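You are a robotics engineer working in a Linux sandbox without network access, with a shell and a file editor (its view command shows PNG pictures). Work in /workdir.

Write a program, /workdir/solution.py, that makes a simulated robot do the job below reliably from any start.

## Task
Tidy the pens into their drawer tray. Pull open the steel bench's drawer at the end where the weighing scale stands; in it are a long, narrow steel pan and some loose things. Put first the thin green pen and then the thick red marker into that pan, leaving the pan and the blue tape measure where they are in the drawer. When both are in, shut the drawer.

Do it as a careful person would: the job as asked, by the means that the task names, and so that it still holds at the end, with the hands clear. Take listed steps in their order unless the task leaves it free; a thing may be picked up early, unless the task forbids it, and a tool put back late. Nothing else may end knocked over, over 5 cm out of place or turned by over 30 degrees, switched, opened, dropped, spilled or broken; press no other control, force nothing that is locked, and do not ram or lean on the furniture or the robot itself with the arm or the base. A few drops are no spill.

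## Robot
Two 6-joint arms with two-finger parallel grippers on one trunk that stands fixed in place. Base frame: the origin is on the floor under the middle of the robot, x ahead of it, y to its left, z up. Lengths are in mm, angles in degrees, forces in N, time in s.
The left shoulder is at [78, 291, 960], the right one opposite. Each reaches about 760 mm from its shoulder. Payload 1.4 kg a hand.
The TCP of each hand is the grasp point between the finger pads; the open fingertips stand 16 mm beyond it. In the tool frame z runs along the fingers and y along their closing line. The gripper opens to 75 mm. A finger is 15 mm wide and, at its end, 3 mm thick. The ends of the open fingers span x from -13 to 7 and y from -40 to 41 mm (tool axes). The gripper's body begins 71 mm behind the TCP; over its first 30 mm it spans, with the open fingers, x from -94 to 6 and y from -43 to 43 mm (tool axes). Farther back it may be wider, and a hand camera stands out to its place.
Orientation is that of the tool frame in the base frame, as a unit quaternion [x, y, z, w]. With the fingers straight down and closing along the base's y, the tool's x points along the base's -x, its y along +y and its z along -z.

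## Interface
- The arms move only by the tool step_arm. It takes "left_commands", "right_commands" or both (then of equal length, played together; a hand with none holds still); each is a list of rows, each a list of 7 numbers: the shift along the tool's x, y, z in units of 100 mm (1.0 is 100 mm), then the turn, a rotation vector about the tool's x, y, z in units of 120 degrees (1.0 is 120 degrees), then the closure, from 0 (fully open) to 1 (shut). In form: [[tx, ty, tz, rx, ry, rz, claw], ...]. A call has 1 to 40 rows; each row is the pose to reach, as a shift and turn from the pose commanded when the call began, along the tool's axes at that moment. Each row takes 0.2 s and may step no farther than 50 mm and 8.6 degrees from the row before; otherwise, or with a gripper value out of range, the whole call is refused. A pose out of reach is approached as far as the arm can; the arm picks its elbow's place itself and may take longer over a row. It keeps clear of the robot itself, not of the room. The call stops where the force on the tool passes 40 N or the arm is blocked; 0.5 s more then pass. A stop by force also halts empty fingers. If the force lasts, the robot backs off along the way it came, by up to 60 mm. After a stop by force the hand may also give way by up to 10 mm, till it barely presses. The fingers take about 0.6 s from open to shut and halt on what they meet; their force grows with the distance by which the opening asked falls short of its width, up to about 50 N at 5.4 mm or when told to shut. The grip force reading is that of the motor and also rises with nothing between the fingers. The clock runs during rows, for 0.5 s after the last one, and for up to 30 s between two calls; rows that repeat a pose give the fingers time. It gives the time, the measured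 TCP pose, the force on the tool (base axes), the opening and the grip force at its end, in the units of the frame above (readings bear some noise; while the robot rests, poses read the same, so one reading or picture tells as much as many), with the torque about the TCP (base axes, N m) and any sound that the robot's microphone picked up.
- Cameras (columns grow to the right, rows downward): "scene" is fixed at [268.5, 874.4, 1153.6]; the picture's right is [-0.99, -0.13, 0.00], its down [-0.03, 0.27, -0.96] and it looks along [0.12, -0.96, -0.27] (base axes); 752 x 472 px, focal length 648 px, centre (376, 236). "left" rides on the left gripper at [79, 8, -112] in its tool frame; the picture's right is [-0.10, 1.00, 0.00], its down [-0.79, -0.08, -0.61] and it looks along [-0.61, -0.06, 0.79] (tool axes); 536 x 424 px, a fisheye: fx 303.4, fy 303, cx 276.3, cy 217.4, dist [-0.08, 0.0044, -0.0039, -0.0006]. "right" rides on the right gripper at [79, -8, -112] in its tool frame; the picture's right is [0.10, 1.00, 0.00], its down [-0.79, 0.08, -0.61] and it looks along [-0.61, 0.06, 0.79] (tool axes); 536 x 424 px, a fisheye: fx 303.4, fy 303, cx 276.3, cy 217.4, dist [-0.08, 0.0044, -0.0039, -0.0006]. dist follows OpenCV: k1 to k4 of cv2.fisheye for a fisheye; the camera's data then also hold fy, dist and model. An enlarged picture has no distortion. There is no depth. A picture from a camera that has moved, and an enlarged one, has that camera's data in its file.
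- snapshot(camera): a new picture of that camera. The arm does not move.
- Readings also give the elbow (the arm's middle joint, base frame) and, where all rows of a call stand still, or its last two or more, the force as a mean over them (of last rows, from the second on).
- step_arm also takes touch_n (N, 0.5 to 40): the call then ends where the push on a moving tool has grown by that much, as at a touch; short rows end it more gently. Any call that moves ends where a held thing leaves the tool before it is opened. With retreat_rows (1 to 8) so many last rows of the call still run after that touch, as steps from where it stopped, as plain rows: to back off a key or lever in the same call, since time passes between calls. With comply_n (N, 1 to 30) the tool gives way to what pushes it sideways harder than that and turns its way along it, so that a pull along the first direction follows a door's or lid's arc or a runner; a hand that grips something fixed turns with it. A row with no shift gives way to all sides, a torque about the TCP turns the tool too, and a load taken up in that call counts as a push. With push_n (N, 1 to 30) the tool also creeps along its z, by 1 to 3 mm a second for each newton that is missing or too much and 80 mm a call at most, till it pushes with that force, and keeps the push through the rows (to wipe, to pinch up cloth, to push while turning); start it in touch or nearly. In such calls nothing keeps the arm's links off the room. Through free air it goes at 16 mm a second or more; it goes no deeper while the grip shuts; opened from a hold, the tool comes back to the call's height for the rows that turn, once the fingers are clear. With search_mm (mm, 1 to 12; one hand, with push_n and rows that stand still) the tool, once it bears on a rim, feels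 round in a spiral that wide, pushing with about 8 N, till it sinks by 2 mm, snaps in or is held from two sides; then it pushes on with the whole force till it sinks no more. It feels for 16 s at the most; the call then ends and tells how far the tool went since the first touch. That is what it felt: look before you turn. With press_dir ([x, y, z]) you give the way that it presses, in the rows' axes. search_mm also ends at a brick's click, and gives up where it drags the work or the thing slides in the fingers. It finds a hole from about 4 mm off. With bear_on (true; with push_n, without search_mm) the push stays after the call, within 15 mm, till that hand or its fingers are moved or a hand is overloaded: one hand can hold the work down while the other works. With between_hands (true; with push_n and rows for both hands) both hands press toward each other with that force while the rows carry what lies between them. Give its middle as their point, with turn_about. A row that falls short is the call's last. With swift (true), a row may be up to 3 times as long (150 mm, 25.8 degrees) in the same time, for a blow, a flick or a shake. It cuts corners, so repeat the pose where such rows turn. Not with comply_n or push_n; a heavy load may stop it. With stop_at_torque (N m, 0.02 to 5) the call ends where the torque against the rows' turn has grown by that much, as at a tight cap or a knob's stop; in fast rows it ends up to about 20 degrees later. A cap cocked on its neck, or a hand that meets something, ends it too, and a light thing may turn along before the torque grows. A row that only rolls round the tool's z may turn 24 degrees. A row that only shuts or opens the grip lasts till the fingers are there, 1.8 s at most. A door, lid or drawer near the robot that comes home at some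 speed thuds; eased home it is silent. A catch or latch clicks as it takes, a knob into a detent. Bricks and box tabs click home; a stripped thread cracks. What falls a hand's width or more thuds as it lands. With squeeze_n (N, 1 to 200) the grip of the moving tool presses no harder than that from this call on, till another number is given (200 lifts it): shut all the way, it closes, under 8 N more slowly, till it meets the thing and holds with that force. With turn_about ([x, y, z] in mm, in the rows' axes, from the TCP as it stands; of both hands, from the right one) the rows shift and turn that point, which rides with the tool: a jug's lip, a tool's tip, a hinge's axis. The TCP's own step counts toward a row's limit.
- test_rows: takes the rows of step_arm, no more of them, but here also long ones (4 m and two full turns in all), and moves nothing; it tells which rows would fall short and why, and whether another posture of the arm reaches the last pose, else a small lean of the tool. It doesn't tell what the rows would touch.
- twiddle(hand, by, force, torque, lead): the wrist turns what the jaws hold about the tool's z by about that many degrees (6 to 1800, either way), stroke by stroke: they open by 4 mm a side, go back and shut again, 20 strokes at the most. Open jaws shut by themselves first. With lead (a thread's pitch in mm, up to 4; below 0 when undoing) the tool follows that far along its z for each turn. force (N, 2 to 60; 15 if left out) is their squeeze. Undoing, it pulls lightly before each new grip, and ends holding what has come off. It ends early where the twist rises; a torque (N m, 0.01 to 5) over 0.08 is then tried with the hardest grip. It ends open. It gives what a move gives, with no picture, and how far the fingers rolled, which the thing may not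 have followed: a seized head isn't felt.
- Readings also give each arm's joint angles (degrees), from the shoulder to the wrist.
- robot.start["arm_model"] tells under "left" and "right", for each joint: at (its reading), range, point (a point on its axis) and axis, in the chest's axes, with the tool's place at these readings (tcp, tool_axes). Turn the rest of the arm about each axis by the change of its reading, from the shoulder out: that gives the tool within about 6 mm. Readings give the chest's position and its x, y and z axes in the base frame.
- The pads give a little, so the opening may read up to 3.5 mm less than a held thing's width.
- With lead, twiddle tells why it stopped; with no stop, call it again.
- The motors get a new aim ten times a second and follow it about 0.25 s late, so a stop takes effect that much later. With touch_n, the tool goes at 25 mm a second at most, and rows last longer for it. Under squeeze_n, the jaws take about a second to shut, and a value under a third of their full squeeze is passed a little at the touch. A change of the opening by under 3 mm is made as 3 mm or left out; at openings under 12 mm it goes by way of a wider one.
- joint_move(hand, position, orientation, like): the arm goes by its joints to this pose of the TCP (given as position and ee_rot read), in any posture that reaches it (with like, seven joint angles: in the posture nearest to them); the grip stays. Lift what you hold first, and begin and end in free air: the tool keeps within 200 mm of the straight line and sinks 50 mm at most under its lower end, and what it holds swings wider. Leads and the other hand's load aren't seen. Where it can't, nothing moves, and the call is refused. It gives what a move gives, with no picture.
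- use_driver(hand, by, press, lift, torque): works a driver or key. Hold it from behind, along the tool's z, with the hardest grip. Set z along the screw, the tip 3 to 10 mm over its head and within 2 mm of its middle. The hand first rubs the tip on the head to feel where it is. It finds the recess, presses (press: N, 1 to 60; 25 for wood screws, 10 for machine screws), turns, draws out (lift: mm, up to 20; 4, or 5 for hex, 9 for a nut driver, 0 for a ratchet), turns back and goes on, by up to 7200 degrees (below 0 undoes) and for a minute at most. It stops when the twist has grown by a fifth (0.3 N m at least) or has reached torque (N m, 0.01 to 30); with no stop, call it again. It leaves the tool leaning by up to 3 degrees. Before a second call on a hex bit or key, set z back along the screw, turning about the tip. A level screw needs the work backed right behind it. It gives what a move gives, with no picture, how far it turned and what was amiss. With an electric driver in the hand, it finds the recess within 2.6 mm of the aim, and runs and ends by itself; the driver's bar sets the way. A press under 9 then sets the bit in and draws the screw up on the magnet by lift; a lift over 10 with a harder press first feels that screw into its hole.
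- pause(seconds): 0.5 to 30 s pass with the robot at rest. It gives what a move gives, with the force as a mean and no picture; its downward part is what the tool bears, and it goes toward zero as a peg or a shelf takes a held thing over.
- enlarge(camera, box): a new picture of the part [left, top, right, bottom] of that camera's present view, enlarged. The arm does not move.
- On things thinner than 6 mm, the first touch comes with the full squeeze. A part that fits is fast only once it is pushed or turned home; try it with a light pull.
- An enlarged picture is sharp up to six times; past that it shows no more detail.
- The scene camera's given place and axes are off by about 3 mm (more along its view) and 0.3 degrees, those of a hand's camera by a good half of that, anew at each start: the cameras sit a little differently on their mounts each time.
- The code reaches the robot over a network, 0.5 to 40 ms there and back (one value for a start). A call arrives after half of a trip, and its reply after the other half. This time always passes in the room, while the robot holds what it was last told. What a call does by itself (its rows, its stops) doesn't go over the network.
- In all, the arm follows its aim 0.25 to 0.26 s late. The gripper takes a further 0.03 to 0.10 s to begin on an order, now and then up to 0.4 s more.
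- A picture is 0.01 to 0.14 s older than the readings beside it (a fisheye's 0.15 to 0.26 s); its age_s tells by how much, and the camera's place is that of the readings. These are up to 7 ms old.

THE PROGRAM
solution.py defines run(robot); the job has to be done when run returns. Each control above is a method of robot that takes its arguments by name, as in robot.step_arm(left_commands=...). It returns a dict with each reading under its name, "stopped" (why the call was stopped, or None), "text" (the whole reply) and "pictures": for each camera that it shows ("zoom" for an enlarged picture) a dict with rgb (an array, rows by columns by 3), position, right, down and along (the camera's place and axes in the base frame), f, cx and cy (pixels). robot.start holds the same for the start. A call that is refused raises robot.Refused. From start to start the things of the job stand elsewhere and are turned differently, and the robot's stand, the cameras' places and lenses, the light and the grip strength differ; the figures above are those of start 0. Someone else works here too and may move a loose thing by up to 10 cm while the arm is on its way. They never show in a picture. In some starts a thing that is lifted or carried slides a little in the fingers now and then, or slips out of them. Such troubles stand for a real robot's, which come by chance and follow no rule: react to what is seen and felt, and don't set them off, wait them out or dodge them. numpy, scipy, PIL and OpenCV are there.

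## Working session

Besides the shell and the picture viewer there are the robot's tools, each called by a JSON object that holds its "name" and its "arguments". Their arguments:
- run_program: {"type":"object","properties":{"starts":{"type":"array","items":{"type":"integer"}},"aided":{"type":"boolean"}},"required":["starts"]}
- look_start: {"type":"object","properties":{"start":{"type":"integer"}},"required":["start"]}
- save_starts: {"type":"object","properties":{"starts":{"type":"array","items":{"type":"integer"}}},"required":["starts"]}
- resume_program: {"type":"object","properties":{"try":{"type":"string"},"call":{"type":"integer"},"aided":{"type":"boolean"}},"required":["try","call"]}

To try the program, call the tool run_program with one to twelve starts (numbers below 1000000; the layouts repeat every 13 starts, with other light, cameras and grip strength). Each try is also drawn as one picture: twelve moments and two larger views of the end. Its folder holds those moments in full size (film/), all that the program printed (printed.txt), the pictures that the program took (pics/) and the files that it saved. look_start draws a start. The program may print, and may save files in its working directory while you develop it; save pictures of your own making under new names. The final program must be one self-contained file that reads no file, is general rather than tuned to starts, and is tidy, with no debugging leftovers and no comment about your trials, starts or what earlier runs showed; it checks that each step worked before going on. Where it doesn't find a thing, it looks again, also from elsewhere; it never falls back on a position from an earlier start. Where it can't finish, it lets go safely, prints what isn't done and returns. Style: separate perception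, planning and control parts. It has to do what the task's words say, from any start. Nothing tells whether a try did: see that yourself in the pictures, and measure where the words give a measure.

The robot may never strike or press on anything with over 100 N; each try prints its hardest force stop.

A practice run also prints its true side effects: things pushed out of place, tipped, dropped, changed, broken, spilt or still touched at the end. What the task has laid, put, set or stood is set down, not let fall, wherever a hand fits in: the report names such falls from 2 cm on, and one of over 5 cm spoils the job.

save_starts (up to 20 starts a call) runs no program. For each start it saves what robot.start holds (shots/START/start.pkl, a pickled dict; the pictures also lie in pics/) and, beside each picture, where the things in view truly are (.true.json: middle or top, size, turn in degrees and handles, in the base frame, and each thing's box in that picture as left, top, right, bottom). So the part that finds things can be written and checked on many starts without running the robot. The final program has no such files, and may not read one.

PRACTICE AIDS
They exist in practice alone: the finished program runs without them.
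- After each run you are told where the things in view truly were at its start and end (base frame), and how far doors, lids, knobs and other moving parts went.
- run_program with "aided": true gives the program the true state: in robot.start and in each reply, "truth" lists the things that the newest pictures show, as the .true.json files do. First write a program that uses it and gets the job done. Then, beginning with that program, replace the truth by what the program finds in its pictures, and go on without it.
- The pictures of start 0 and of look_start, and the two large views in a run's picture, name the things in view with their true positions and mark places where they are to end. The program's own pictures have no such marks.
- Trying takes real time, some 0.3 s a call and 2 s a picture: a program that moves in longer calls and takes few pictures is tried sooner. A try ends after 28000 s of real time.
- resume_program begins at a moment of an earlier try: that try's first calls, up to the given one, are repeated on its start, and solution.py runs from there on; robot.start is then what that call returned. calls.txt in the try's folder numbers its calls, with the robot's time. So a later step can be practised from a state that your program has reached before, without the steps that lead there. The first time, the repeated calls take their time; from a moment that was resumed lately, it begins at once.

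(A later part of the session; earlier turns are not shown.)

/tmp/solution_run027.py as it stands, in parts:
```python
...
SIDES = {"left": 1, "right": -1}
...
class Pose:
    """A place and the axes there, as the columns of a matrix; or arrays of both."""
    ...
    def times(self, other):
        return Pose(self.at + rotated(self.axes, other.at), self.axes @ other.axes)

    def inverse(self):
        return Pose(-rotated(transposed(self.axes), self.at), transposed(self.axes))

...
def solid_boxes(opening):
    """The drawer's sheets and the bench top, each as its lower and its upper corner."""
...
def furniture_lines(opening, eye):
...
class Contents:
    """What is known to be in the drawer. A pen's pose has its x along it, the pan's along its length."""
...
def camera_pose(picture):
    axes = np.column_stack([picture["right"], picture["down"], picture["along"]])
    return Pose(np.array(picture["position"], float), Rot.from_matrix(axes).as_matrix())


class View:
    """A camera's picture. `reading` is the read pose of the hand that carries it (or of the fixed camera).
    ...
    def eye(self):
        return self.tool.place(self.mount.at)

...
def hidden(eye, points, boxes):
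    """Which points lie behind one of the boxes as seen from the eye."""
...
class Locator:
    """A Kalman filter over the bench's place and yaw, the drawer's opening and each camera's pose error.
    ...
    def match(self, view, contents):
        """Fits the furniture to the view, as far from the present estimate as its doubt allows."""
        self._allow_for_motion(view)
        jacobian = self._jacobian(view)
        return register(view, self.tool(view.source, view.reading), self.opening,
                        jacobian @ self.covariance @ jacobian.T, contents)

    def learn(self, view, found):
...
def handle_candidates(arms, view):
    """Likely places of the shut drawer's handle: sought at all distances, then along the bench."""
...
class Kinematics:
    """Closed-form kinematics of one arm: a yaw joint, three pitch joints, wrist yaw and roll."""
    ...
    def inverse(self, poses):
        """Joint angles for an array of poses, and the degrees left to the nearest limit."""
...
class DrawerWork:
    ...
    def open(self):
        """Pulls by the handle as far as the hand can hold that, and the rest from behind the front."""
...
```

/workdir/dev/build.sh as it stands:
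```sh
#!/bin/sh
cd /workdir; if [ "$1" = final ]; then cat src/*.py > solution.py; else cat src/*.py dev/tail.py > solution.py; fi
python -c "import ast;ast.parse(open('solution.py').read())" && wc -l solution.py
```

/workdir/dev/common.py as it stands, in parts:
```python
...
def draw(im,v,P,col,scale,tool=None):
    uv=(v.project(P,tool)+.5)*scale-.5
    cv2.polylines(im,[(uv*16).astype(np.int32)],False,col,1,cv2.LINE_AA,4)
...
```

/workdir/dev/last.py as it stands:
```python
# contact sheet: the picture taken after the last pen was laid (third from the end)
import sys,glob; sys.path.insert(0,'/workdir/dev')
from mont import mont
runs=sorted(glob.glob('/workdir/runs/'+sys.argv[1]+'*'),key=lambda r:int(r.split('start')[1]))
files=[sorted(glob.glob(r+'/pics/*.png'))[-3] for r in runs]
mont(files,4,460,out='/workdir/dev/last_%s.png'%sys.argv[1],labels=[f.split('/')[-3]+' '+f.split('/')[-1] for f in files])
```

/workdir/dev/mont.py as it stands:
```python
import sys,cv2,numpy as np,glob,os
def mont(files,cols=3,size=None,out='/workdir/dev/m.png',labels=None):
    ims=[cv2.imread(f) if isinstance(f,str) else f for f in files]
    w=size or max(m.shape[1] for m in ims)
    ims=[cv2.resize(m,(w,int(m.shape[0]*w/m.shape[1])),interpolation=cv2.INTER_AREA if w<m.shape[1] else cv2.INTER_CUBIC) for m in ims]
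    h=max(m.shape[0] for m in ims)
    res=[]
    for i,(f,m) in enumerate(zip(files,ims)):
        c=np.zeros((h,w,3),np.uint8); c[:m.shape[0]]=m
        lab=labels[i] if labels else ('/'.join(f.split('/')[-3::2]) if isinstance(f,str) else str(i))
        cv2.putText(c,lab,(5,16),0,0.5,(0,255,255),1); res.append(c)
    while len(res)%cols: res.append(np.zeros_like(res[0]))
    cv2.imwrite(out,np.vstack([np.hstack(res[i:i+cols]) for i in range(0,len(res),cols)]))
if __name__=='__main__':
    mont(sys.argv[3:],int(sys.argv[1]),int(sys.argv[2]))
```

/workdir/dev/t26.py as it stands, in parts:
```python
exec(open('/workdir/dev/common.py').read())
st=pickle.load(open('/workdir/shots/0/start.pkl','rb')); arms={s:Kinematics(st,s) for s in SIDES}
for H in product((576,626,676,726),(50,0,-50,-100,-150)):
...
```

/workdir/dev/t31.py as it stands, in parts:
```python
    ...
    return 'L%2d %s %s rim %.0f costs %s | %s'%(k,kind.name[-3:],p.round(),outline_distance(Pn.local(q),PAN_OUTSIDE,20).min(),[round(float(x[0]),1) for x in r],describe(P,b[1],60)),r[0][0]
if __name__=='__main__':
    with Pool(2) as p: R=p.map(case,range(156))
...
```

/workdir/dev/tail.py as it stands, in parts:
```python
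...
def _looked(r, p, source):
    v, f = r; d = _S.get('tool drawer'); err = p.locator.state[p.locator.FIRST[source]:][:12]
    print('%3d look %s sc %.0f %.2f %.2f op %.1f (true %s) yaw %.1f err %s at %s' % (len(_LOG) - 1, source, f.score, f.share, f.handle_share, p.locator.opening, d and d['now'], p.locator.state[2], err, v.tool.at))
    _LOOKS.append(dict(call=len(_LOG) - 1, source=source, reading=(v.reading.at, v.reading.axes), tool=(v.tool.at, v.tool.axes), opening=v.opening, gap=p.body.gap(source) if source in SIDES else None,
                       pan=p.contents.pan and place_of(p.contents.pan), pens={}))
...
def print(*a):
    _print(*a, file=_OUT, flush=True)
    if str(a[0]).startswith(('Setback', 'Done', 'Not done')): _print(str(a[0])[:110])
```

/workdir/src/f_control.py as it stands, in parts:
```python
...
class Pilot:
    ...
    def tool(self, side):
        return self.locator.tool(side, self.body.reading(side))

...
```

{"name": "run_program", "arguments": {"starts": [2000,2001,2002,2003,2004,2005,2006,2007,2008,2009,2010,2011]}}

```text
start 2000: the program ran to its end; ended at 230 s after 107 calls; force stops 0; side effects: none; picture: runs/027_start2000/film.png
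truly, at the start (base frame, mm): tool drawer middle [866.0, -50.0, 771.0], slid to 0.0 (shut 0.0, open 380.0)
truly, at the end (base frame, mm): tool drawer middle [866.0, -50.0, 771.0], slid to -0.0 (shut 0.0, open 380.0); pen middle [927.0, -123.0, 745.0], turned 109.0 degrees; small steel pan middle [916.0, -144.0, 767.0], turned -68.0 degrees
truly, parts that move: tool drawer slides from 0 (shut) to 380 (open) mm: 0 at the start, 0 to 380 on the way, -0 at the end; bucket handle turns from 93 (shut) to -93 (open) degrees: 93 at the start, 93 to 93 on the way, 93 at the end
Done.

start 2001: the program ran to its end; ended at 223 s after 103 calls; force stops 0; side effects: none; picture: runs/027_start2001/film.png
truly, at the start (base frame, mm): tool drawer middle [816.0, -50.0, 771.0], slid to 0.0 (shut 0.0, open 380.0)
truly, at the end (base frame, mm): tool drawer middle [816.0, -50.0, 771.0], slid to -0.0 (shut 0.0, open 380.0); pen middle [839.0, -124.0, 744.0], turned -72.0 degrees; small steel pan middle [836.0, -153.0, 767.0], turned 117.0 degrees
truly, parts that move: tool drawer slides from 0 (shut) to 380 (open) mm: 0 at the start, 0 to 380 on the way, -0 at the end; bucket handle turns from 93 (shut) to -93 (open) degrees: 93 at the start, 93 to 93 on the way, 93 at the end
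Done.

start 2002: the program ran to its end; ended at 306 s after 145 calls; force stops 0; side effects: none; picture: runs/027_start2002/film.png
truly, at the start (base frame, mm): tool drawer middle [816.0, 0.0, 771.0], slid to 0.0 (shut 0.0, open 380.0)
truly, at the end (base frame, mm): tool drawer middle [816.0, 0.0, 771.0], slid to -0.0 (shut 0.0, open 380.0); pen middle [803.0, -104.0, 743.0], turned -90.0 degrees; small steel pan middle [790.0, -100.0, 767.0], turned -90.0 degrees; marker pen middle [762.0, -81.0, 747.0], turned -93.0 degrees
truly, parts that move: tool drawer slides from 0 (shut) to 380 (open) mm: 0 at the start, 0 to 380 on the way, -0 at the end; bucket handle turns from 93 (shut) to -93 (open) degrees: 93 at the start, 93 to 93 on the way, 93 at the end
Setback: the fingers missed the handle
Setback: the fingers missed the handle
Setback: the fingers missed the handle
Done.

start 2003: the program ran to its end; ended at 222 s after 108 calls; force stops 0; side effects: none; picture: runs/027_start2003/film.png
truly, at the start (base frame, mm): tool drawer middle [816.0, -50.0, 771.0], slid to 0.0 (shut 0.0, open 380.0)
truly, at the end (base frame, mm): tool drawer middle [816.0, -50.0, 771.0], slid to -0.0 (shut 0.0, open 380.0); pen middle [851.0, -80.0, 744.0], turned -80.0 degrees; small steel pan middle [838.0, -111.0, 767.0], turned -72.0 degrees
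truly, parts that move: tool drawer slides from 0 (shut) to 380 (open) mm: 0 at the start, 0 to 380 on the way, -0 at the end; bucket handle turns from 93 (shut) to -93 (open) degrees: 93 at the start, 93 to 93 on the way, 93 at the end
Done.

start 2004: the program ran to its end; ended at 207 s after 99 calls; force stops 0; side effects: none; picture: runs/027_start2004/film.png
truly, at the start (base frame, mm): tool drawer middle [866.0, -50.0, 771.0], slid to 0.0 (shut 0.0, open 380.0)
truly, at the end (base frame, mm): tool drawer middle [866.0, -50.0, 771.0], slid to -0.0 (shut 0.0, open 380.0)
truly, parts that move: tool drawer slides from 0 (shut) to 380 (open) mm: 0 at the start, 0 to 380 on the way, -0 at the end; bucket handle turns from 93 (shut) to -93 (open) degrees: 93 at the start, 93 to 93 on the way, 93 at the end
Done.

start 2005: the program ran to its end; ended at 210 s after 104 calls; force stops 0; side effects: none; picture: runs/027_start2005/film.png
truly, at the start (base frame, mm): tool drawer middle [816.0, -50.0, 771.0], slid to 0.0 (shut 0.0, open 380.0)
truly, at the end (base frame, mm): tool drawer middle [816.0, -50.0, 771.0], slid to -0.0 (shut 0.0, open 380.0)
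truly, parts that move: tool drawer slides from 0 (shut) to 380 (open) mm: 0 at the start, 0 to 380 on the way, -0 at the end; bucket handle turns from 93 (shut) to -93 (open) degrees: 93 at the start, 93 to 93 on the way, 93 at the end
Done.

start 2006: the program ran to its end; ended at 232 s after 105 calls; force stops 0; side effects: none; picture: runs/027_start2006/film.png
truly, at the start (base frame, mm): tool drawer middle [866.0, -50.0, 771.0], slid to 0.0 (shut 0.0, open 380.0)
truly, at the end (base frame, mm): tool drawer middle [866.0, -50.0, 771.0], slid to -0.0 (shut 0.0, open 380.0); pen middle [863.0, -140.0, 744.0], turned 89.0 degrees; small steel pan middle [840.0, -157.0, 767.0], turned -90.0 degrees; marker pen middle [814.0, -165.0, 747.0], turned -82.0 degrees
truly, parts that move: tool drawer slides from 0 (shut) to 380 (open) mm: 0 at the start, 0 to 380 on the way, -0 at the end; bucket handle turns from 93 (shut) to -93 (open) degrees: 93 at the start, 93 to 93 on the way, 93 at the end
Done.

start 2007: the program ran to its end; ended at 214 s after 101 calls; force stops 0; side effects: none; picture: runs/027_start2007/film.png
truly, at the start (base frame, mm): tool drawer middle [816.0, -100.0, 771.0], slid to 0.0 (shut 0.0, open 380.0)
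truly, at the end (base frame, mm): tool drawer middle [816.0, -100.0, 771.0], slid to -0.0 (shut 0.0, open 380.0); pen middle [760.0, -182.0, 743.0], turned 90.0 degrees; small steel pan middle [771.0, -180.0, 767.0], turned -90.0 degrees; marker pen middle [796.0, -171.0, 748.0], turned 87.0 degrees
truly, parts that move: tool drawer slides from 0 (shut) to 380 (open) mm: 0 at the start, 0 to 380 on the way, -0 at the end; bucket handle turns from 93 (shut) to -93 (open) degrees: 93 at the start, 93 to 93 on the way, 93 at the end
Done.

start 2008: the program ran to its end; ended at 209 s after 103 calls; force stops 0; side effects: none; picture: runs/027_start2008/film.png
truly, at the start (base frame, mm): tool drawer middle [816.0, -50.0, 771.0], slid to 0.0 (shut 0.0, open 380.0)
truly, at the end (base frame, mm): tool drawer middle [816.0, -50.0, 771.0], slid to -0.0 (shut 0.0, open 380.0)
truly, parts that move: tool drawer slides from 0 (shut) to 380 (open) mm: 0 at the start, 0 to 380 on the way, -0 at the end; bucket handle turns from 93 (shut) to -93 (open) degrees: 93 at the start, 93 to 93 on the way, 93 at the end
Done.

start 2009: the program ran to its end; ended at 232 s after 107 calls; force stops 0; side effects: none; picture: runs/027_start2009/film.png
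truly, at the start (base frame, mm): tool drawer middle [866.0, -100.0, 771.0], slid to 0.0 (shut 0.0, open 380.0)
truly, at the end (base frame, mm): tool drawer middle [866.0, -100.0, 771.0], slid to -0.0 (shut 0.0, open 380.0); pen middle [888.0, -271.0, 745.0], turned -18.0 degrees; small steel pan middle [879.0, -255.0, 767.0], turned 179.0 degrees; marker pen middle [888.0, -240.0, 748.0], turned 156.0 degrees
truly, parts that move: tool drawer slides from 0 (shut) to 380 (open) mm: 0 at the start, 0 to 380 on the way, -0 at the end; bucket handle turns from 93 (shut) to -93 (open) degrees: 93 at the start, 93 to 93 on the way, 93 at the end
Done.

start 2010: the program ran to its end; ended at 230 s after 104 calls; force stops 0; side effects: none; picture: runs/027_start2010/film.png
truly, at the start (base frame, mm): tool drawer middle [816.0, -50.0, 771.0], slid to 0.0 (shut 0.0, open 380.0)
truly, at the end (base frame, mm): tool drawer middle [816.0, -50.0, 771.0], slid to -0.0 (shut 0.0, open 380.0); pen middle [820.0, -137.0, 743.0], turned 87.0 degrees; small steel pan middle [790.0, -154.0, 767.0], turned -90.0 degrees; marker pen middle [776.0, -162.0, 748.0], turned -77.0 degrees
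truly, parts that move: tool drawer slides from 0 (shut) to 380 (open) mm: 0 at the start, 0 to 380 on the way, -0 at the end; bucket handle turns from 93 (shut) to -93 (open) degrees: 93 at the start, 93 to 93 on the way, 93 at the end
Done.

start 2011: the program ran to its end; ended at 201 s after 97 calls; force stops 0; side effects: none; picture: runs/027_start2011/film.png
truly, at the start (base frame, mm): tool drawer middle [816.0, -50.0, 771.0], slid to 0.0 (shut 0.0, open 380.0)
truly, at the end (base frame, mm): tool drawer middle [816.0, -50.0, 771.0], slid to -0.0 (shut 0.0, open 380.0)
truly, parts that move: tool drawer slides from 0 (shut) to 380 (open) mm: 0 at the start, 0 to 380 on the way, -0 at the end; bucket handle turns from 93 (shut) to -93 (open) degrees: 93 at the start, 93 to 93 on the way, 93 at the end
Done.
```

```bash
cd /workdir && cat src/*.py | cmp - solution.py && cp solution.py /tmp/solution_run027.py; python dev/last.py 027; ls runs/027_start2002/pics/*.png | xargs -n1 basename | tr '\n' ' '; python - <<'EOF'
import sys,glob; sys.path.insert(0,'/workdir/dev')
from mont import mont
f=[p for p in sorted(glob.glob('/workdir/runs/027_start2002/pics/*_right.png'))][1:17]
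mont(f,4,460,out='/workdir/dev/s2002.png')
EOF
```

```text
000_left.png 000_right.png 000_scene.png 003_scene.png 005_right.png 009_right.png 012_right.png 014_right.png 023_scene.png 025_right.png 029_right.png 032_right.png 034_right.png 043_scene.png 045_right.png 049_right.png 052_right.png 054_right.png 063_scene.png 065_right.png 069_right.png 072_right.png 074_right.png 082_right.png 089_right.png 099_right.png 103_right.png 106_right.png 111_left.png 115_left.png 117_left.png 127_left.png 133_left.png 137_left.png 139_left.png 147_left.png 154_left.png 159_right.png 171_right.png 
```

View /workdir/dev/last_027.png

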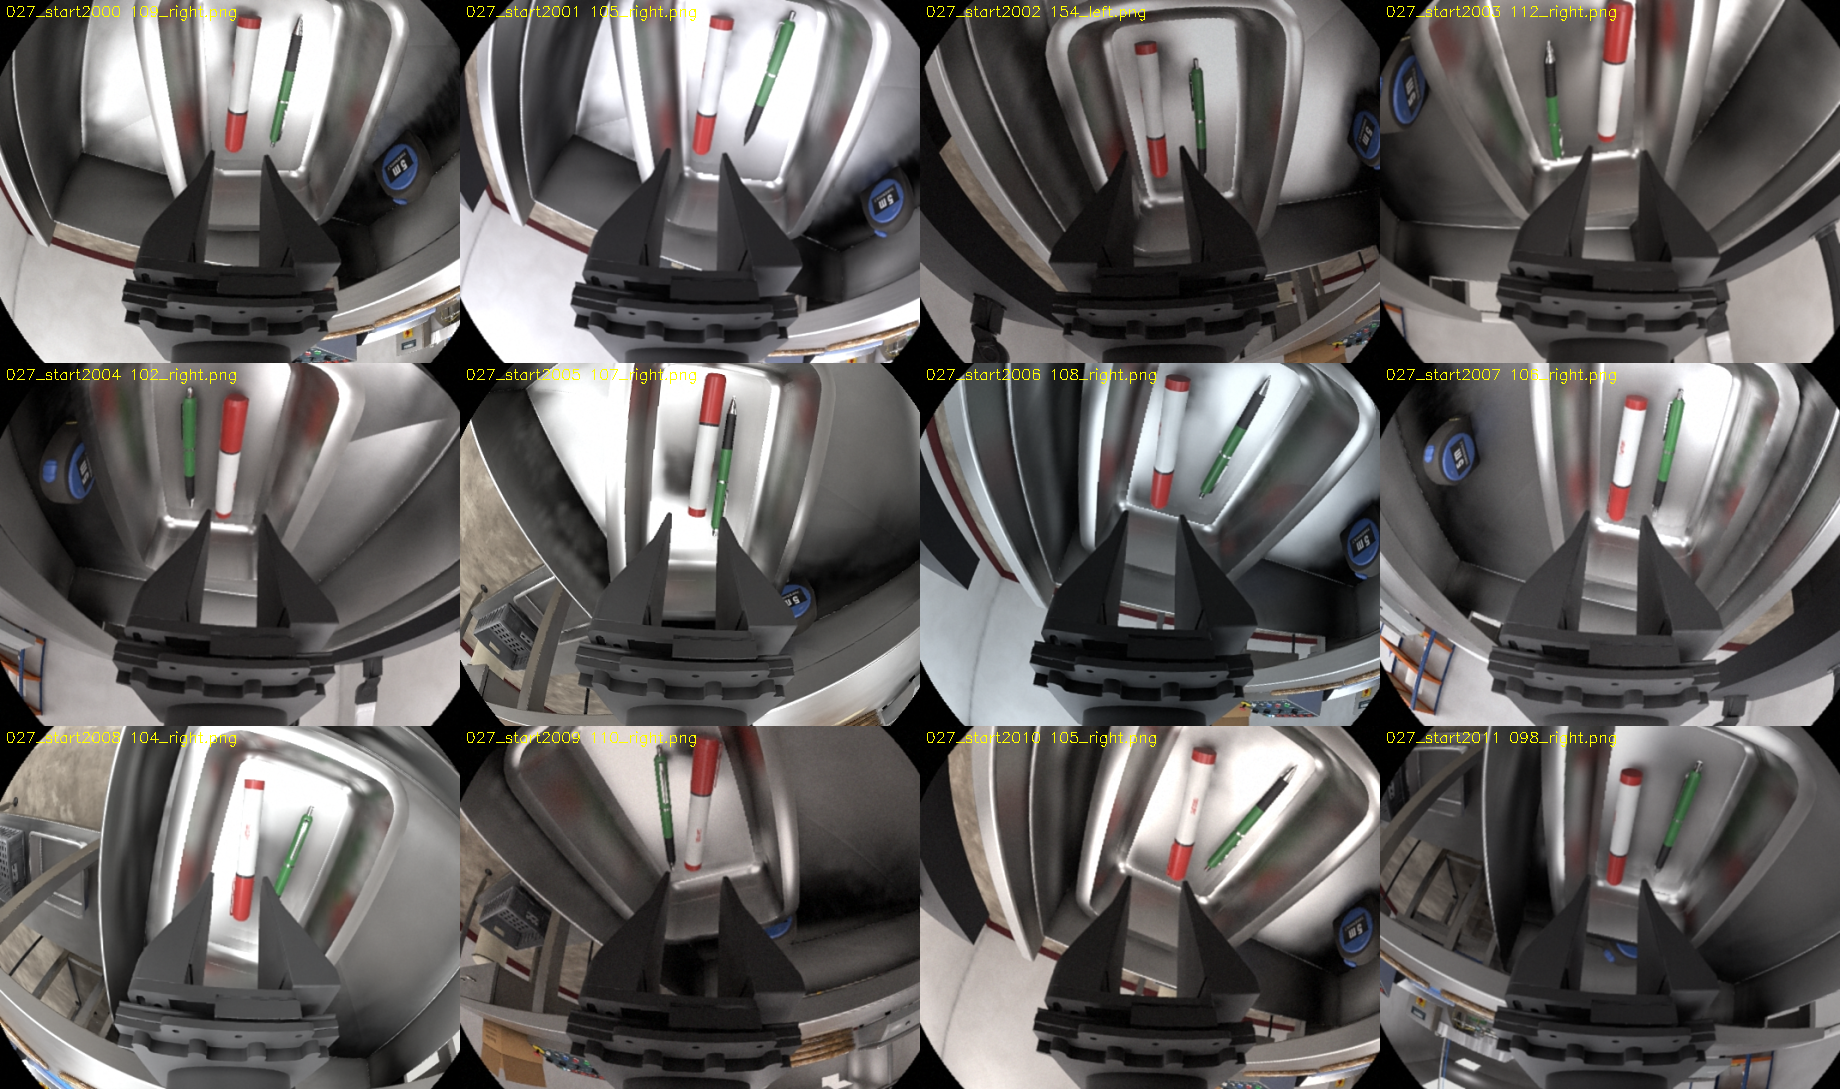

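View /workdir/dev/s2002.png

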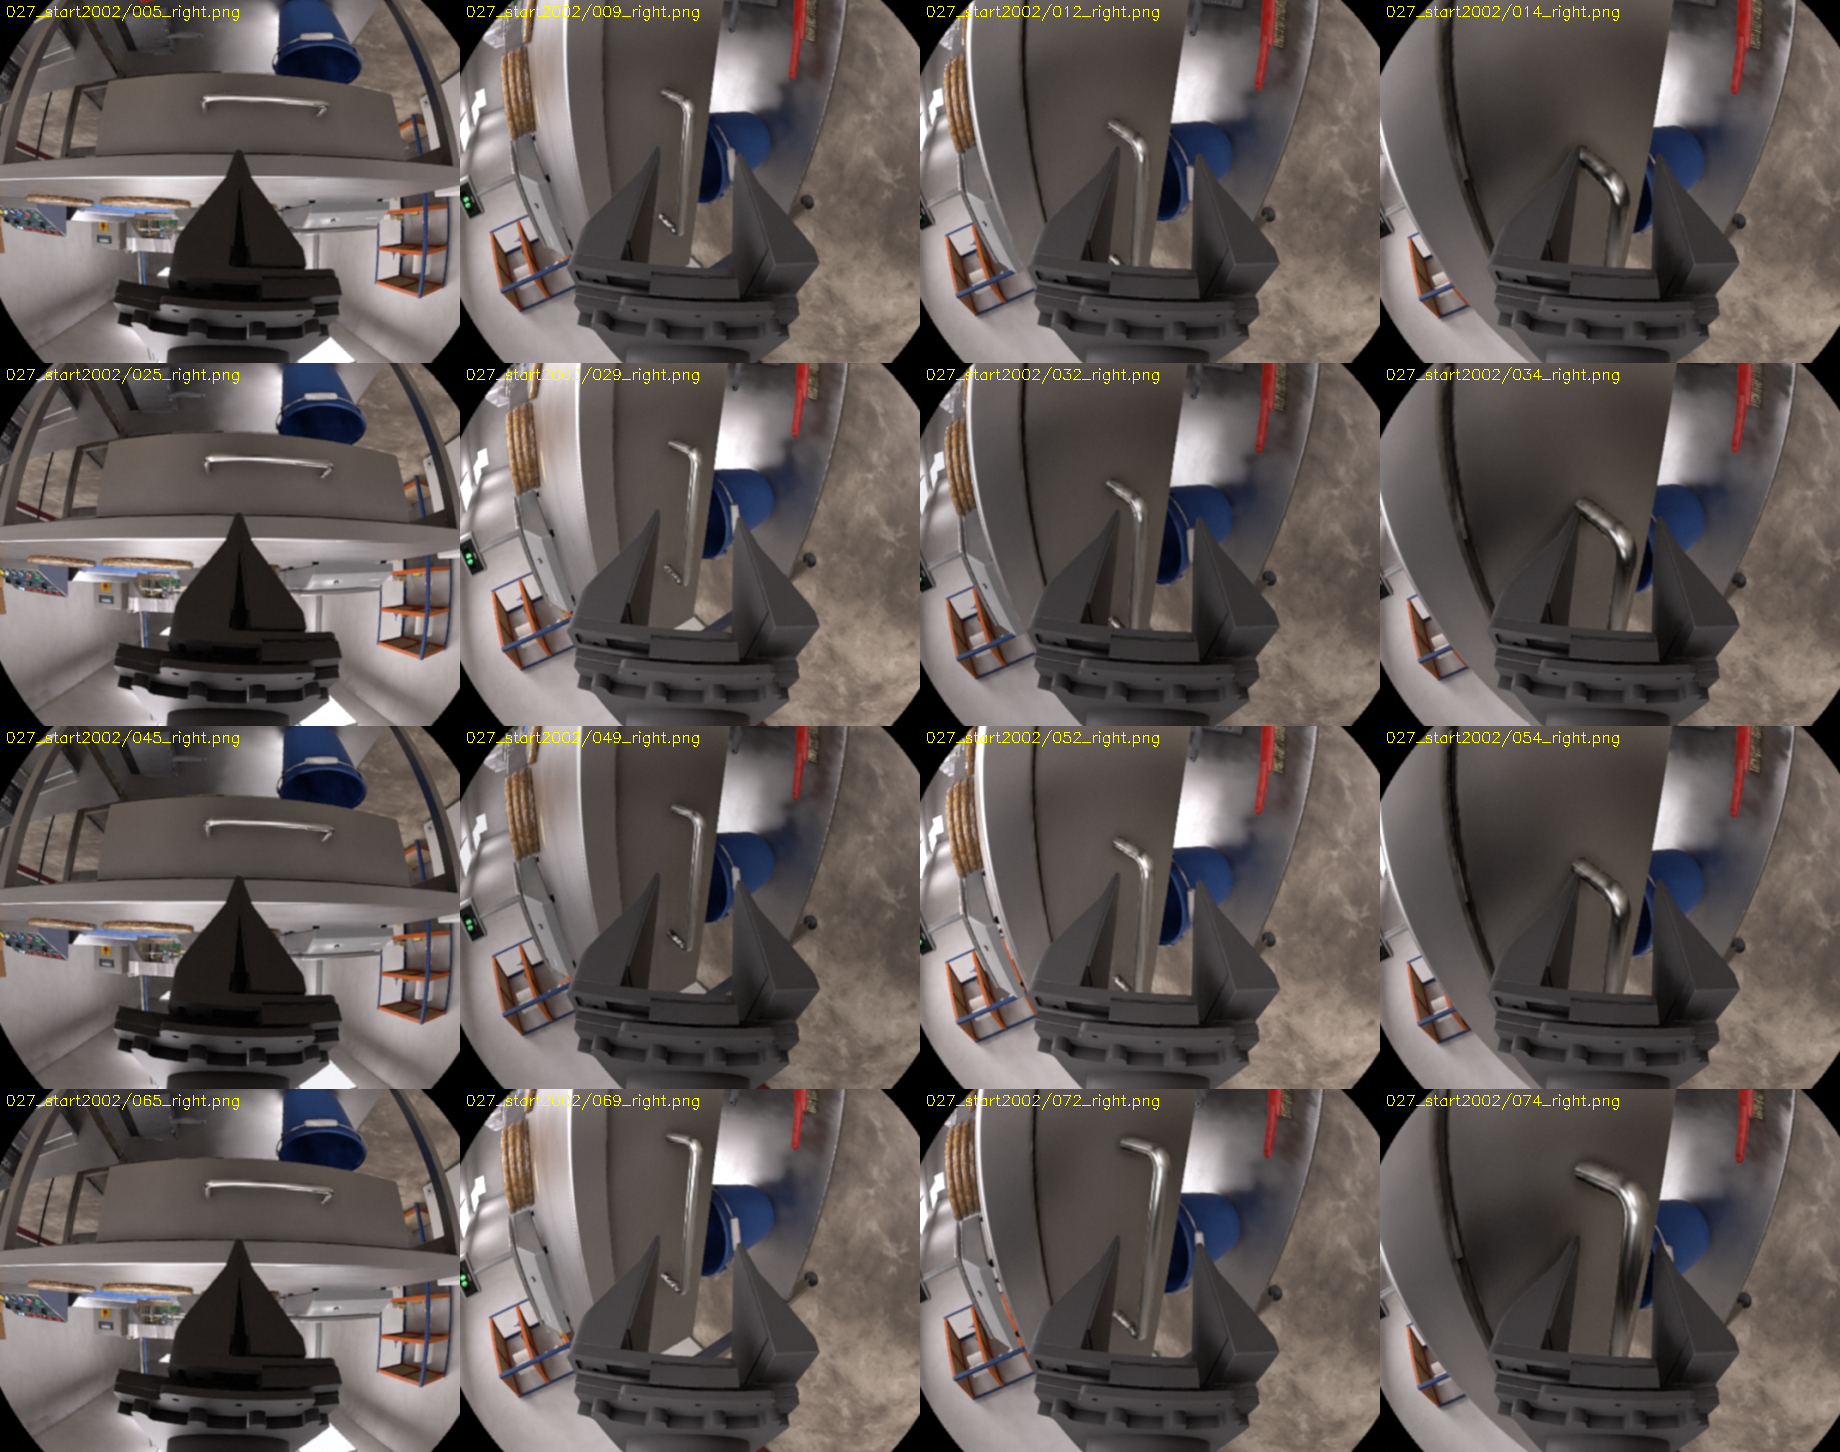

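```bash
cd /workdir && dev/build.sh
```

```text
1871 solution.py
```

{"name": "run_program", "arguments": {"starts": [2002], "aided": true}}

```text
start 2002: the program ran to its end; ended at 214 s after 102 calls; force stops 0; side effects: none; picture: runs/028_start2002/film.png
truly, at the start (base frame, mm): tool drawer middle [816.0, 0.0, 771.0], slid to 0.0 (shut 0.0, open 380.0)
truly, at the end (base frame, mm): tool drawer middle [816.0, 0.0, 771.0], slid to -0.0 (shut 0.0, open 380.0); pen middle [804.0, -97.0, 743.0], turned -91.0 degrees; small steel pan middle [790.0, -100.0, 767.0], turned -90.0 degrees; marker pen middle [768.0, -79.0, 748.0], turned -93.0 degrees
truly, parts that move: tool drawer slides from 0 (shut) to 380 (open) mm: 0 at the start, 0 to 380 on the way, -0 at the end; bucket handle turns from 93 (shut) to -93 (open) degrees: 93 at the start, 93 to 93 on the way, 93 at the end
Done.
```

```bash
cd /workdir && cp /tmp/solution_run027.py solution.py; head -22 runs/028_start2002/detail.txt | cut -c1-190; cat runs/027_start2002/pics/005_right.json; echo; grep -h "drawer \[" runs/0[12]*/detail.txt | python -c "
import sys,re,numpy as np
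E=[]
for l in sys.stdin:
    a=re.findall(r'\[(.*?)\]',l); e=np.array(a[0].split(),float)-np.array(a[1].split(','),float)[:2]; E.append(e)
E=np.array(E); print(len(E),np.sort(E[:,0]).round()[[0,1,2,-3,-2,-1]],np.sort(E[:,1]).round()[[0,1,2,-3,-2,-1]])"
```

```text
  1   move left t 3 to [-350.  430.  990.] miss [-5.9 -0.7  0.1  0.2  0.1  0.1] F [-2.1 -1.8 -1.8] gap 75.1
  2   gap right 0 -> 0.0 force 39
  4   move right t 7 to [-147.5  -70.   915. ] miss [-2.5  3.1  8.1  0.5 -0.2  0.2] F [-0.6  0.7  1. ] gap 0.0
    drawer [632.2   0.7] true [626.0, 0.0, 790.0]
  6   gap right 44 -> 44.3 force 0
  7   move right t 21 to [-79.5 -40.  861.6] miss [-0.8 -5.  -6.  -0.2  0.7 -0.3] F [-3.  -2.8  1.1] gap 44.3
  8 look right sc 33 0.72 0.72 op -0.3 (true 0.0) yaw 0.1 err [-6.6  0.8  3.6 -3.4  0.2  1.6 -1.6 -0.1  0.7 -0.   0.2 -0.1] at [-84.  -43.3 857. ]
  9   move right t 23 to [-34.9 -40.  821.4] miss [-1.9  0.4  0.9 -0.6 -0.2  0. ] F [-4.6 -2.6  1.7] gap 44.3
 10 look right sc 44 0.74 0.77 op -0.3 (true 0.0) yaw -0.0 err [-8.7  0.9  2.2 -3.7 -0.1  1.6 -2.8 -0.2  0.5 -0.   0.1 -0.1] at [-41.  -39.2 821.9]
 11   move right t 25 to [  2.2 -40.  788. ] miss [ 2.7  2.1  2.8  0.4 -0.7 -0.2] F [-6.8 -4.6  2.1] gap 44.3
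 12 look right sc 30 0.67 0.57 op -0.1 (true 0.0) yaw 0.0 err [-8.8  0.7  2.  -3.8 -0.1  1.5  2.8 -8.  -5.6 -0.2 -0.2 -0.5] at [ 10.9 -46.7 784.6]
 13   move right t 27 to [  2.2 -40.  788. ] miss [ 3.4 -4.1 -7.9  0.1  0.3 -0.1] F [ 1.7  1.9 -0.3] gap 44.3
 14   gap right 0 -> 10.5 force 50
 16   move right t 36 to [-282.3  -44.2  782.3] miss [14.3 -4.7 -1.7 -0.2  0.3 -0.4] F [15.   0.4 -4.1] gap 10.5
 17   move right t 37 to [-253.7  -49.   780.7] miss [-13.9   0.2  -0.8  -0.1   0.2  -0.1] F [ 5.6 -1.9 -1. ] gap 10.5
 18   gap right 44 -> 44.6 force 0
 19 look right sc 41 0.63 0.68 op 276.7 (true 279.4) yaw -0.0 err [-8.9  0.7  1.4 -4.   0.1  1.3  1.1 -1.6 -1.7  0.1 -0.   0.2] at [  2.2 -40.  782.7]
 20   gap right 44 -> 44.6 force 0
 21   move right t 41 to [-16.4 -40.  799.4] miss [3.  5.7 3.9 1.2 0.1 0.1] F [ 2.9  2.5 -1.7] gap 44.6
 22   move right t 43 to [-13.4 -34.4 893.3] miss [-3.  -2.5 -4.6 -0.7  0.5 -0. ] F [ 0.9 -0.8 -2. ] gap 44.6
 23   gap right 0 -> 0.0 force 35
 24   move right t 47 to [  87.3 -170.   907.5] miss [-0.4 -1.   9.   0.4 -0.9 -0.2] F [-4.8 -1.2 -0.7] gap 0.0
{"position": [317.4, -75.5, 958.2], "right": [-0.0766, 0.9958, -0.0502], "down": [0.2045, 0.065, 0.9767], "along": [0.9759, 0.0646, -0.2086], "f": 303.4, "cx": 276.3, "cy": 217.4, "fy": 303.0, "dist": [-0.08, 0.0044, -0.0039, -0.0006], "model": "fisheye", "age_s": 0.201}
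74 [-15. -14. -13.   9.  11.  12.] [-30. -25. -16.   6.   6.   7.]
```

```bash
cd /workdir && cat > dev/t32.py <<'EOF'
# find_drawer on the pictures saved by unaided tries
exec(open('/workdir/dev/common.py').read())
import json
ST=pickle.load(open('/workdir/shots/0/start.pkl','rb')); ARMS={s:Kinematics(ST,s) for s in SIDES}
def picture(f):
    j=json.load(open(f.replace('.png','.json'))); j['rgb']=cv2.imread(f)[:,:,::-1].copy()
    if 'f' not in j: j['f']=j['fx']
    return j
_rp=Pose(np.array(ST['right_position']),Rot.from_quat(ST['right_ee_rot']).as_matrix())
MOUNT=_rp.inverse().times(camera_pose(ST['pictures']['right']))
def load(f,gap=0.0):
    p=picture(f)
    if 'scene' in f: return View('scene',p,camera_pose(p))
    return View('right',p,camera_pose(p).times(MOUNT.inverse()),gap)
if __name__=='__main__':
    r='/workdir/runs/027_start2002/pics/'
    for a,b in (('005','003'),('025','023'),('045','043'),('065','063')):
        views=[load(r+a+'_right.png'),load(r+b+'_scene.png')]
        print(a)
        for v in views:
            for place in handle_candidates(ARMS,v):
                loc=Locator(ARMS,place); fits=[loc.learn(w,loc.match(w,Contents())) for w in views]
                print('   ',v.source,place,'->',loc.handle,'yaw %.1f'%loc.state[2],loc.state[16:22],[(round(f.score,1),round(f.share,2),round(f.handle_share,2)) for f in fits])
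EOF
python dev/t32.py 2>&1 | sed 's/np.float64//g'
```

```text
005
    right [631.9   4.5] -> [627.4  -2.3] yaw 0.1 [-5.4  0.4  2.5 -3.3  0.1  1.8] [((53.2), (0.68), (0.59)), ((2.6), (0.71), (0.0))]
    right [631.9  16.5] -> [629.7   2.4] yaw 0.2 [-8.   1.5  1.8 -3.8  0.5  1. ] [((51.5), (0.67), (0.56)), ((2.1), (0.71), (0.0))]
    right [645.4   1.9] -> [631.2  -0.4] yaw 0.1 [-6.5 -0.2  2.5 -3.7  0.5  1.2] [((51.7), (0.68), (0.58)), ((1.7), (0.72), (0.0))]
    right [645.4 -10.1] -> [631.8  -2.5] yaw 0.0 [-6.9 -1.2  3.6 -3.6  0.5  1.3] [((53.0), (0.69), (0.56)), ((1.3), (0.71), (0.0))]
    right [656.4  -2.3] -> [633.2  -0.2] yaw 0.0 [-6.9  0.1  1.  -4.   0.3  1.2] [((51.7), (0.68), (0.58)), ((1.0), (0.74), (0.0))]
    right [656.4 -14.3] -> [628.3 -52.4] yaw 0.3 [-1.8  3.6  3.5 -3.2  0.4  1.6] [((53.7), (0.66), (0.49)), ((2.7), (0.78), (0.0))]
    scene [620.2  49.9] -> [626.4  39.4] yaw 0.2 [-5.9  0.9  2.7 -3.5  0.6  1.2] [((50.0), (0.65), (0.43)), ((3.0), (0.72), (0.0))]
    scene [620.2 -82.1] -> [625.1 -62.8] yaw 0.2 [-3.6 -1.7  3.9 -2.8  0.   2.1] [((49.3), (0.64), (0.42)), ((3.2), (0.78), (0.0))]
    scene [625.8  50.6] -> [630.3   6.2] yaw 0.1 [-9.8  4.   0.7 -4.1  0.4  1.1] [((50.8), (0.67), (0.53)), ((1.9), (0.74), (0.0))]
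    scene [625.8 -69.4] -> [626.5 -58.5] yaw 0.2 [-4.9 -1.2  3.5 -3.2  0.4  1.7] [((50.6), (0.64), (0.45)), ((3.0), (0.78), (0.0))]
    scene [ 578.8 -117.1] -> [624.7 -82.9] yaw 0.2 [-11.4  -3.7   2.5  -2.8  -1.2   2.7] [((43.4), (0.63), (0.4)), ((4.2), (0.8), (0.0))]
    scene [ 578.8 -213.1] -> [ 625.5 -200.5] yaw 0.2 [-13.2  -1.2   3.5  -2.1  -2.5   3.7] [((33.4), (0.57), (0.13)), ((2.6), (0.82), (0.0))]
025
    right [629.1   0.1] -> [628.   -2.1] yaw 0.2 [-5.5 -0.4  0.6 -3.5 -0.3  1.8] [((51.5), (0.67), (0.51)), ((2.2), (0.65), (0.0))]
    right [629.1 -47.9] -> [627.9 -65. ] yaw 0.2 [-5.   2.1  1.5 -3.6  0.4  1.4] [((52.8), (0.65), (0.45)), ((2.3), (0.76), (0.0))]
    right [618.9   4.9] -> [626.7   1.5] yaw 0.2 [-5.7  1.   2.6 -3.3  0.1  1.7] [((56.3), (0.7), (0.62)), ((2.9), (0.66), (0.0))]
    right [618.9 -43.1] -> [626.2 -69.7] yaw 0.3 [-5.2  2.7  1.  -3.5  0.1  1.7] [((53.7), (0.64), (0.44)), ((2.4), (0.76), (0.0))]
    right [636.2  12.7] -> [627.5   4.2] yaw 0.3 [-3.9  1.4  2.3 -3.4  0.3  1.6] [((54.2), (0.7), (0.58)), ((2.7), (0.74), (0.0))]
    right [636.2 -35.3] -> [627.7 -53.5] yaw 0.3 [-3.9  1.8  1.4 -3.3 -0.1  1.9] [((48.8), (0.64), (0.42)), ((2.2), (0.71), (0.0))]
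    scene [620.2  50.1] -> [625.9  10.1] yaw 0.2 [-5.7  4.5  0.7 -3.7  0.4  1.3] [((53.0), (0.68), (0.54)), ((2.9), (0.73), (0.0))]
    scene [620.2 -69.9] -> [626.9 -58.1] yaw 0.3 [-6.1 -0.8  1.9 -3.3 -0.2  1.8] [((52.2), (0.65), (0.46)), ((2.2), (0.7), (0.0))]
    scene [626.1  45.5] -> [628.3   8.9] yaw 0.1 [-7.6  3.5  0.8 -3.9  0.4  1.3] [((48.0), (0.66), (0.5)), ((2.1), (0.66), (0.0))]
    scene [626.1 -86.5] -> [627.8 -63.8] yaw 0.2 [-5.3 -2.5  1.8 -3.1 -0.5  2.1] [((54.1), (0.67), (0.49)), ((2.4), (0.76), (0.0))]
    scene [ 544.7 -156.4] -> [517.6 -75.7] yaw 0.0 [  2.4  -8.2 -16.5   3.3   2.4   4. ] [((33.6), (0.62), (0.5)), ((0.7), (0.29), (0.0))]
    scene [544.7 107.6] -> [616.4 112.2] yaw 0.5 [-9.6 -0.8  9.7 -2.2  0.1  1.6] [((20.9), (0.54), (0.19)), ((3.2), (0.69), (0.0))]
045
    right [631.2   6.4] -> [625.9 -39.6] yaw 0.3 [-2.7  5.1  3.  -3.4  0.8  1.4] [((53.2), (0.68), (0.6)), ((3.5), (0.78), (0.0))]
    right [631.2 -41.6] -> [628. -71.] yaw 0.3 [-5.   3.   1.1 -3.5  0.   1.6] [((54.7), (0.67), (0.48)), ((2.6), (0.76), (0.0))]
    right [638.6  11.5] -> [630.7  -0.1] yaw 0.1 [-8.   1.4  1.  -3.8  0.1  1.4] [((50.3), (0.68), (0.56)), ((1.3), (0.71), (0.0))]
    right [638.6 -36.5] -> [628.8 -46.4] yaw 0.2 [-4.3  1.6  1.5 -3.7  0.4  1.3] [((53.8), (0.67), (0.58)), ((2.6), (0.74), (0.0))]
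    right [624.  -49.9] -> [627.8 -51. ] yaw 0.2 [-6.1  0.6  0.9 -3.6  0.2  1.5] [((57.9), (0.67), (0.53)), ((1.6), (0.66), (0.0))]
    right [624.   -1.9] -> [626.3 -37.8] yaw 0.3 [-4.1  4.1  1.2 -3.7  0.7  1.1] [((55.3), (0.68), (0.59)), ((2.9), (0.75), (0.0))]
    scene [620.5  47.5] -> [627.9   4.2] yaw 0.2 [-7.4  4.  -0.6 -3.8 -0.1  1.5] [((49.1), (0.67), (0.54)), ((2.8), (0.71), (0.0))]
    scene [620.5 -72.5] -> [626.3 -57.1] yaw 0.3 [-4.4 -1.3  2.9 -3.   0.1  1.8] [((56.6), (0.68), (0.56)), ((2.5), (0.73), (0.0))]
    scene [626.1  47.5] -> [628.8   8.5] yaw 0.2 [-7.5  3.9  0.2 -4.1  0.6  1. ] [((47.4), (0.66), (0.55)), ((2.4), (0.72), (0.0))]
    scene [626.1 -84.5] -> [627.  -80.6] yaw 0.3 [-4.3 -0.9  2.1 -3.1 -0.4  2.1] [((53.8), (0.66), (0.42)), ((3.4), (0.78), (0.0))]
    scene [544.9  60.7] -> [620.2  84.6] yaw 0.4 [-13.   -2.9   0.9  -2.8  -1.3   2.7] [((30.8), (0.59), (0.26)), ((3.2), (0.69), (0.0))]
    scene [ 544.9 -251.3] -> [ 621.  -236.1] yaw 0.0 [-10.8  -1.9  -0.2  -3.4  -0.2   1.8] [((26.7), (0.53), (0.04)), ((1.9), (0.58), (0.0))]
065
    right [640.3 -52. ] -> [627.7 -57. ] yaw 0.2 [-2.9  0.   3.1 -3.  -0.1  1.9] [((56.5), (0.65), (0.5)), ((2.3), (0.73), (0.0))]
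    right [640.3  -4. ] -> [626.6 -36.7] yaw 0.2 [-2.7  3.8  1.7 -3.7  0.9  1.1] [((57.7), (0.69), (0.58)), ((2.3), (0.69), (0.0))]
    right [632.9   0.2] -> [627.7   0.2] yaw 0.2 [-4.3  0.4  1.6 -3.4 -0.   1.7] [((54.6), (0.67), (0.55)), ((2.6), (0.72), (0.0))]
    right [632.9 -47.8] -> [627.9 -51.5] yaw 0.3 [-4.9  0.5  1.8 -3.5  0.2  1.5] [((54.6), (0.65), (0.49)), ((1.7), (0.7), (0.0))]
    right [658.9  -7.3] -> [629.  -43.7] yaw 0.3 [-1.7  4.2  2.1 -3.5  0.5  1.4] [((56.4), (0.68), (0.58)), ((1.9), (0.79), (0.0))]
    right [658.9 -55.3] -> [631.6 -52.8] yaw 0.2 [-4.1 -0.1  0.5 -3.7  0.   1.5] [((54.4), (0.67), (0.56)), ((0.5), (0.71), (0.0))]
    scene [620.3  49.9] -> [625.7  11.2] yaw 0.3 [-4.6  3.6  1.3 -3.6  0.6  1.2] [((56.8), (0.71), (0.61)), ((3.4), (0.74), (0.0))]
    scene [620.3 -82.1] -> [625.9 -54.4] yaw 0.2 [-3.9 -2.6  1.2 -3.3  0.1  1.8] [((54.9), (0.67), (0.5)), ((2.3), (0.68), (0.0))]
    scene [626.4  45.2] -> [627.6   5.2] yaw 0.2 [-6.6  3.6  0.2 -3.7  0.1  1.4] [((50.7), (0.66), (0.51)), ((2.7), (0.75), (0.0))]
    scene [626.4 -86.8] -> [627.7 -62.6] yaw 0.2 [-5.7 -2.6  0.4 -3.4 -0.5  2. ] [((55.3), (0.65), (0.5)), ((2.5), (0.72), (0.0))]
    scene [ 540.5 -202.8] -> [ 621.9 -185.5] yaw 0.3 [-12.4  -1.8  -0.2  -3.6  -0.    1.5] [((30.7), (0.55), (0.07)), ((2.7), (0.83), (0.0))]
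    scene [540.5 109.2] -> [616.9 138. ] yaw 0.6 [-10.9  -3.1   1.9  -2.9  -0.5   2.1] [((24.7), (0.54), (0.09)), ((2.0), (0.64), (0.0))]
```

```bash
cd /workdir && cat > /tmp/ov2.py <<'EOF'
src=open('/workdir/dev/t32.py').read(); exec(src[:src.index("if __name__")])
r='/workdir/runs/027_start2002/pics/'; v=load(r+'045_right.png'); ims=[]
for place in ([638.6,11.5],[624.,-49.9]):
    loc=Locator(ARMS,place); f=loc.learn(v,loc.match(v,Contents())); print(loc.handle,f.score, np.sqrt(np.diag(np.linalg.inv(f.information+1e-6*np.eye(7)))))
    im=cv2.resize(v.rgb[:,:,::-1],None,fx=2,fy=2,interpolation=cv2.INTER_CUBIC)
    for l in furniture_lines(0.0,f.tool.place(v.mount.at)):
        p=np.linspace(l.start,l.end,30); p=p[~hidden(f.tool.place(v.mount.at),p,solid_boxes(0.0))]
        if len(p)>1: draw(im,v,p,(0,255,0),2,f.tool)
    ims.append(im[100:480])
cv2.imwrite('/workdir/dev/ov2002.png',np.vstack(ims+[cv2.resize(v.rgb[:,:,::-1],None,fx=2,fy=2,interpolation=cv2.INTER_CUBIC)[100:480]]))
EOF
python /tmp/ov2.py
```

```text
[645.6   2. ] 51.89482552191722 [5.  6.9 5.5 0.3 1.5 0.9 6.9]
[636.5 -51.9] 57.937206823601656 [5.6 8.4 5.2 0.4 1.6 1.1 6.4]
```

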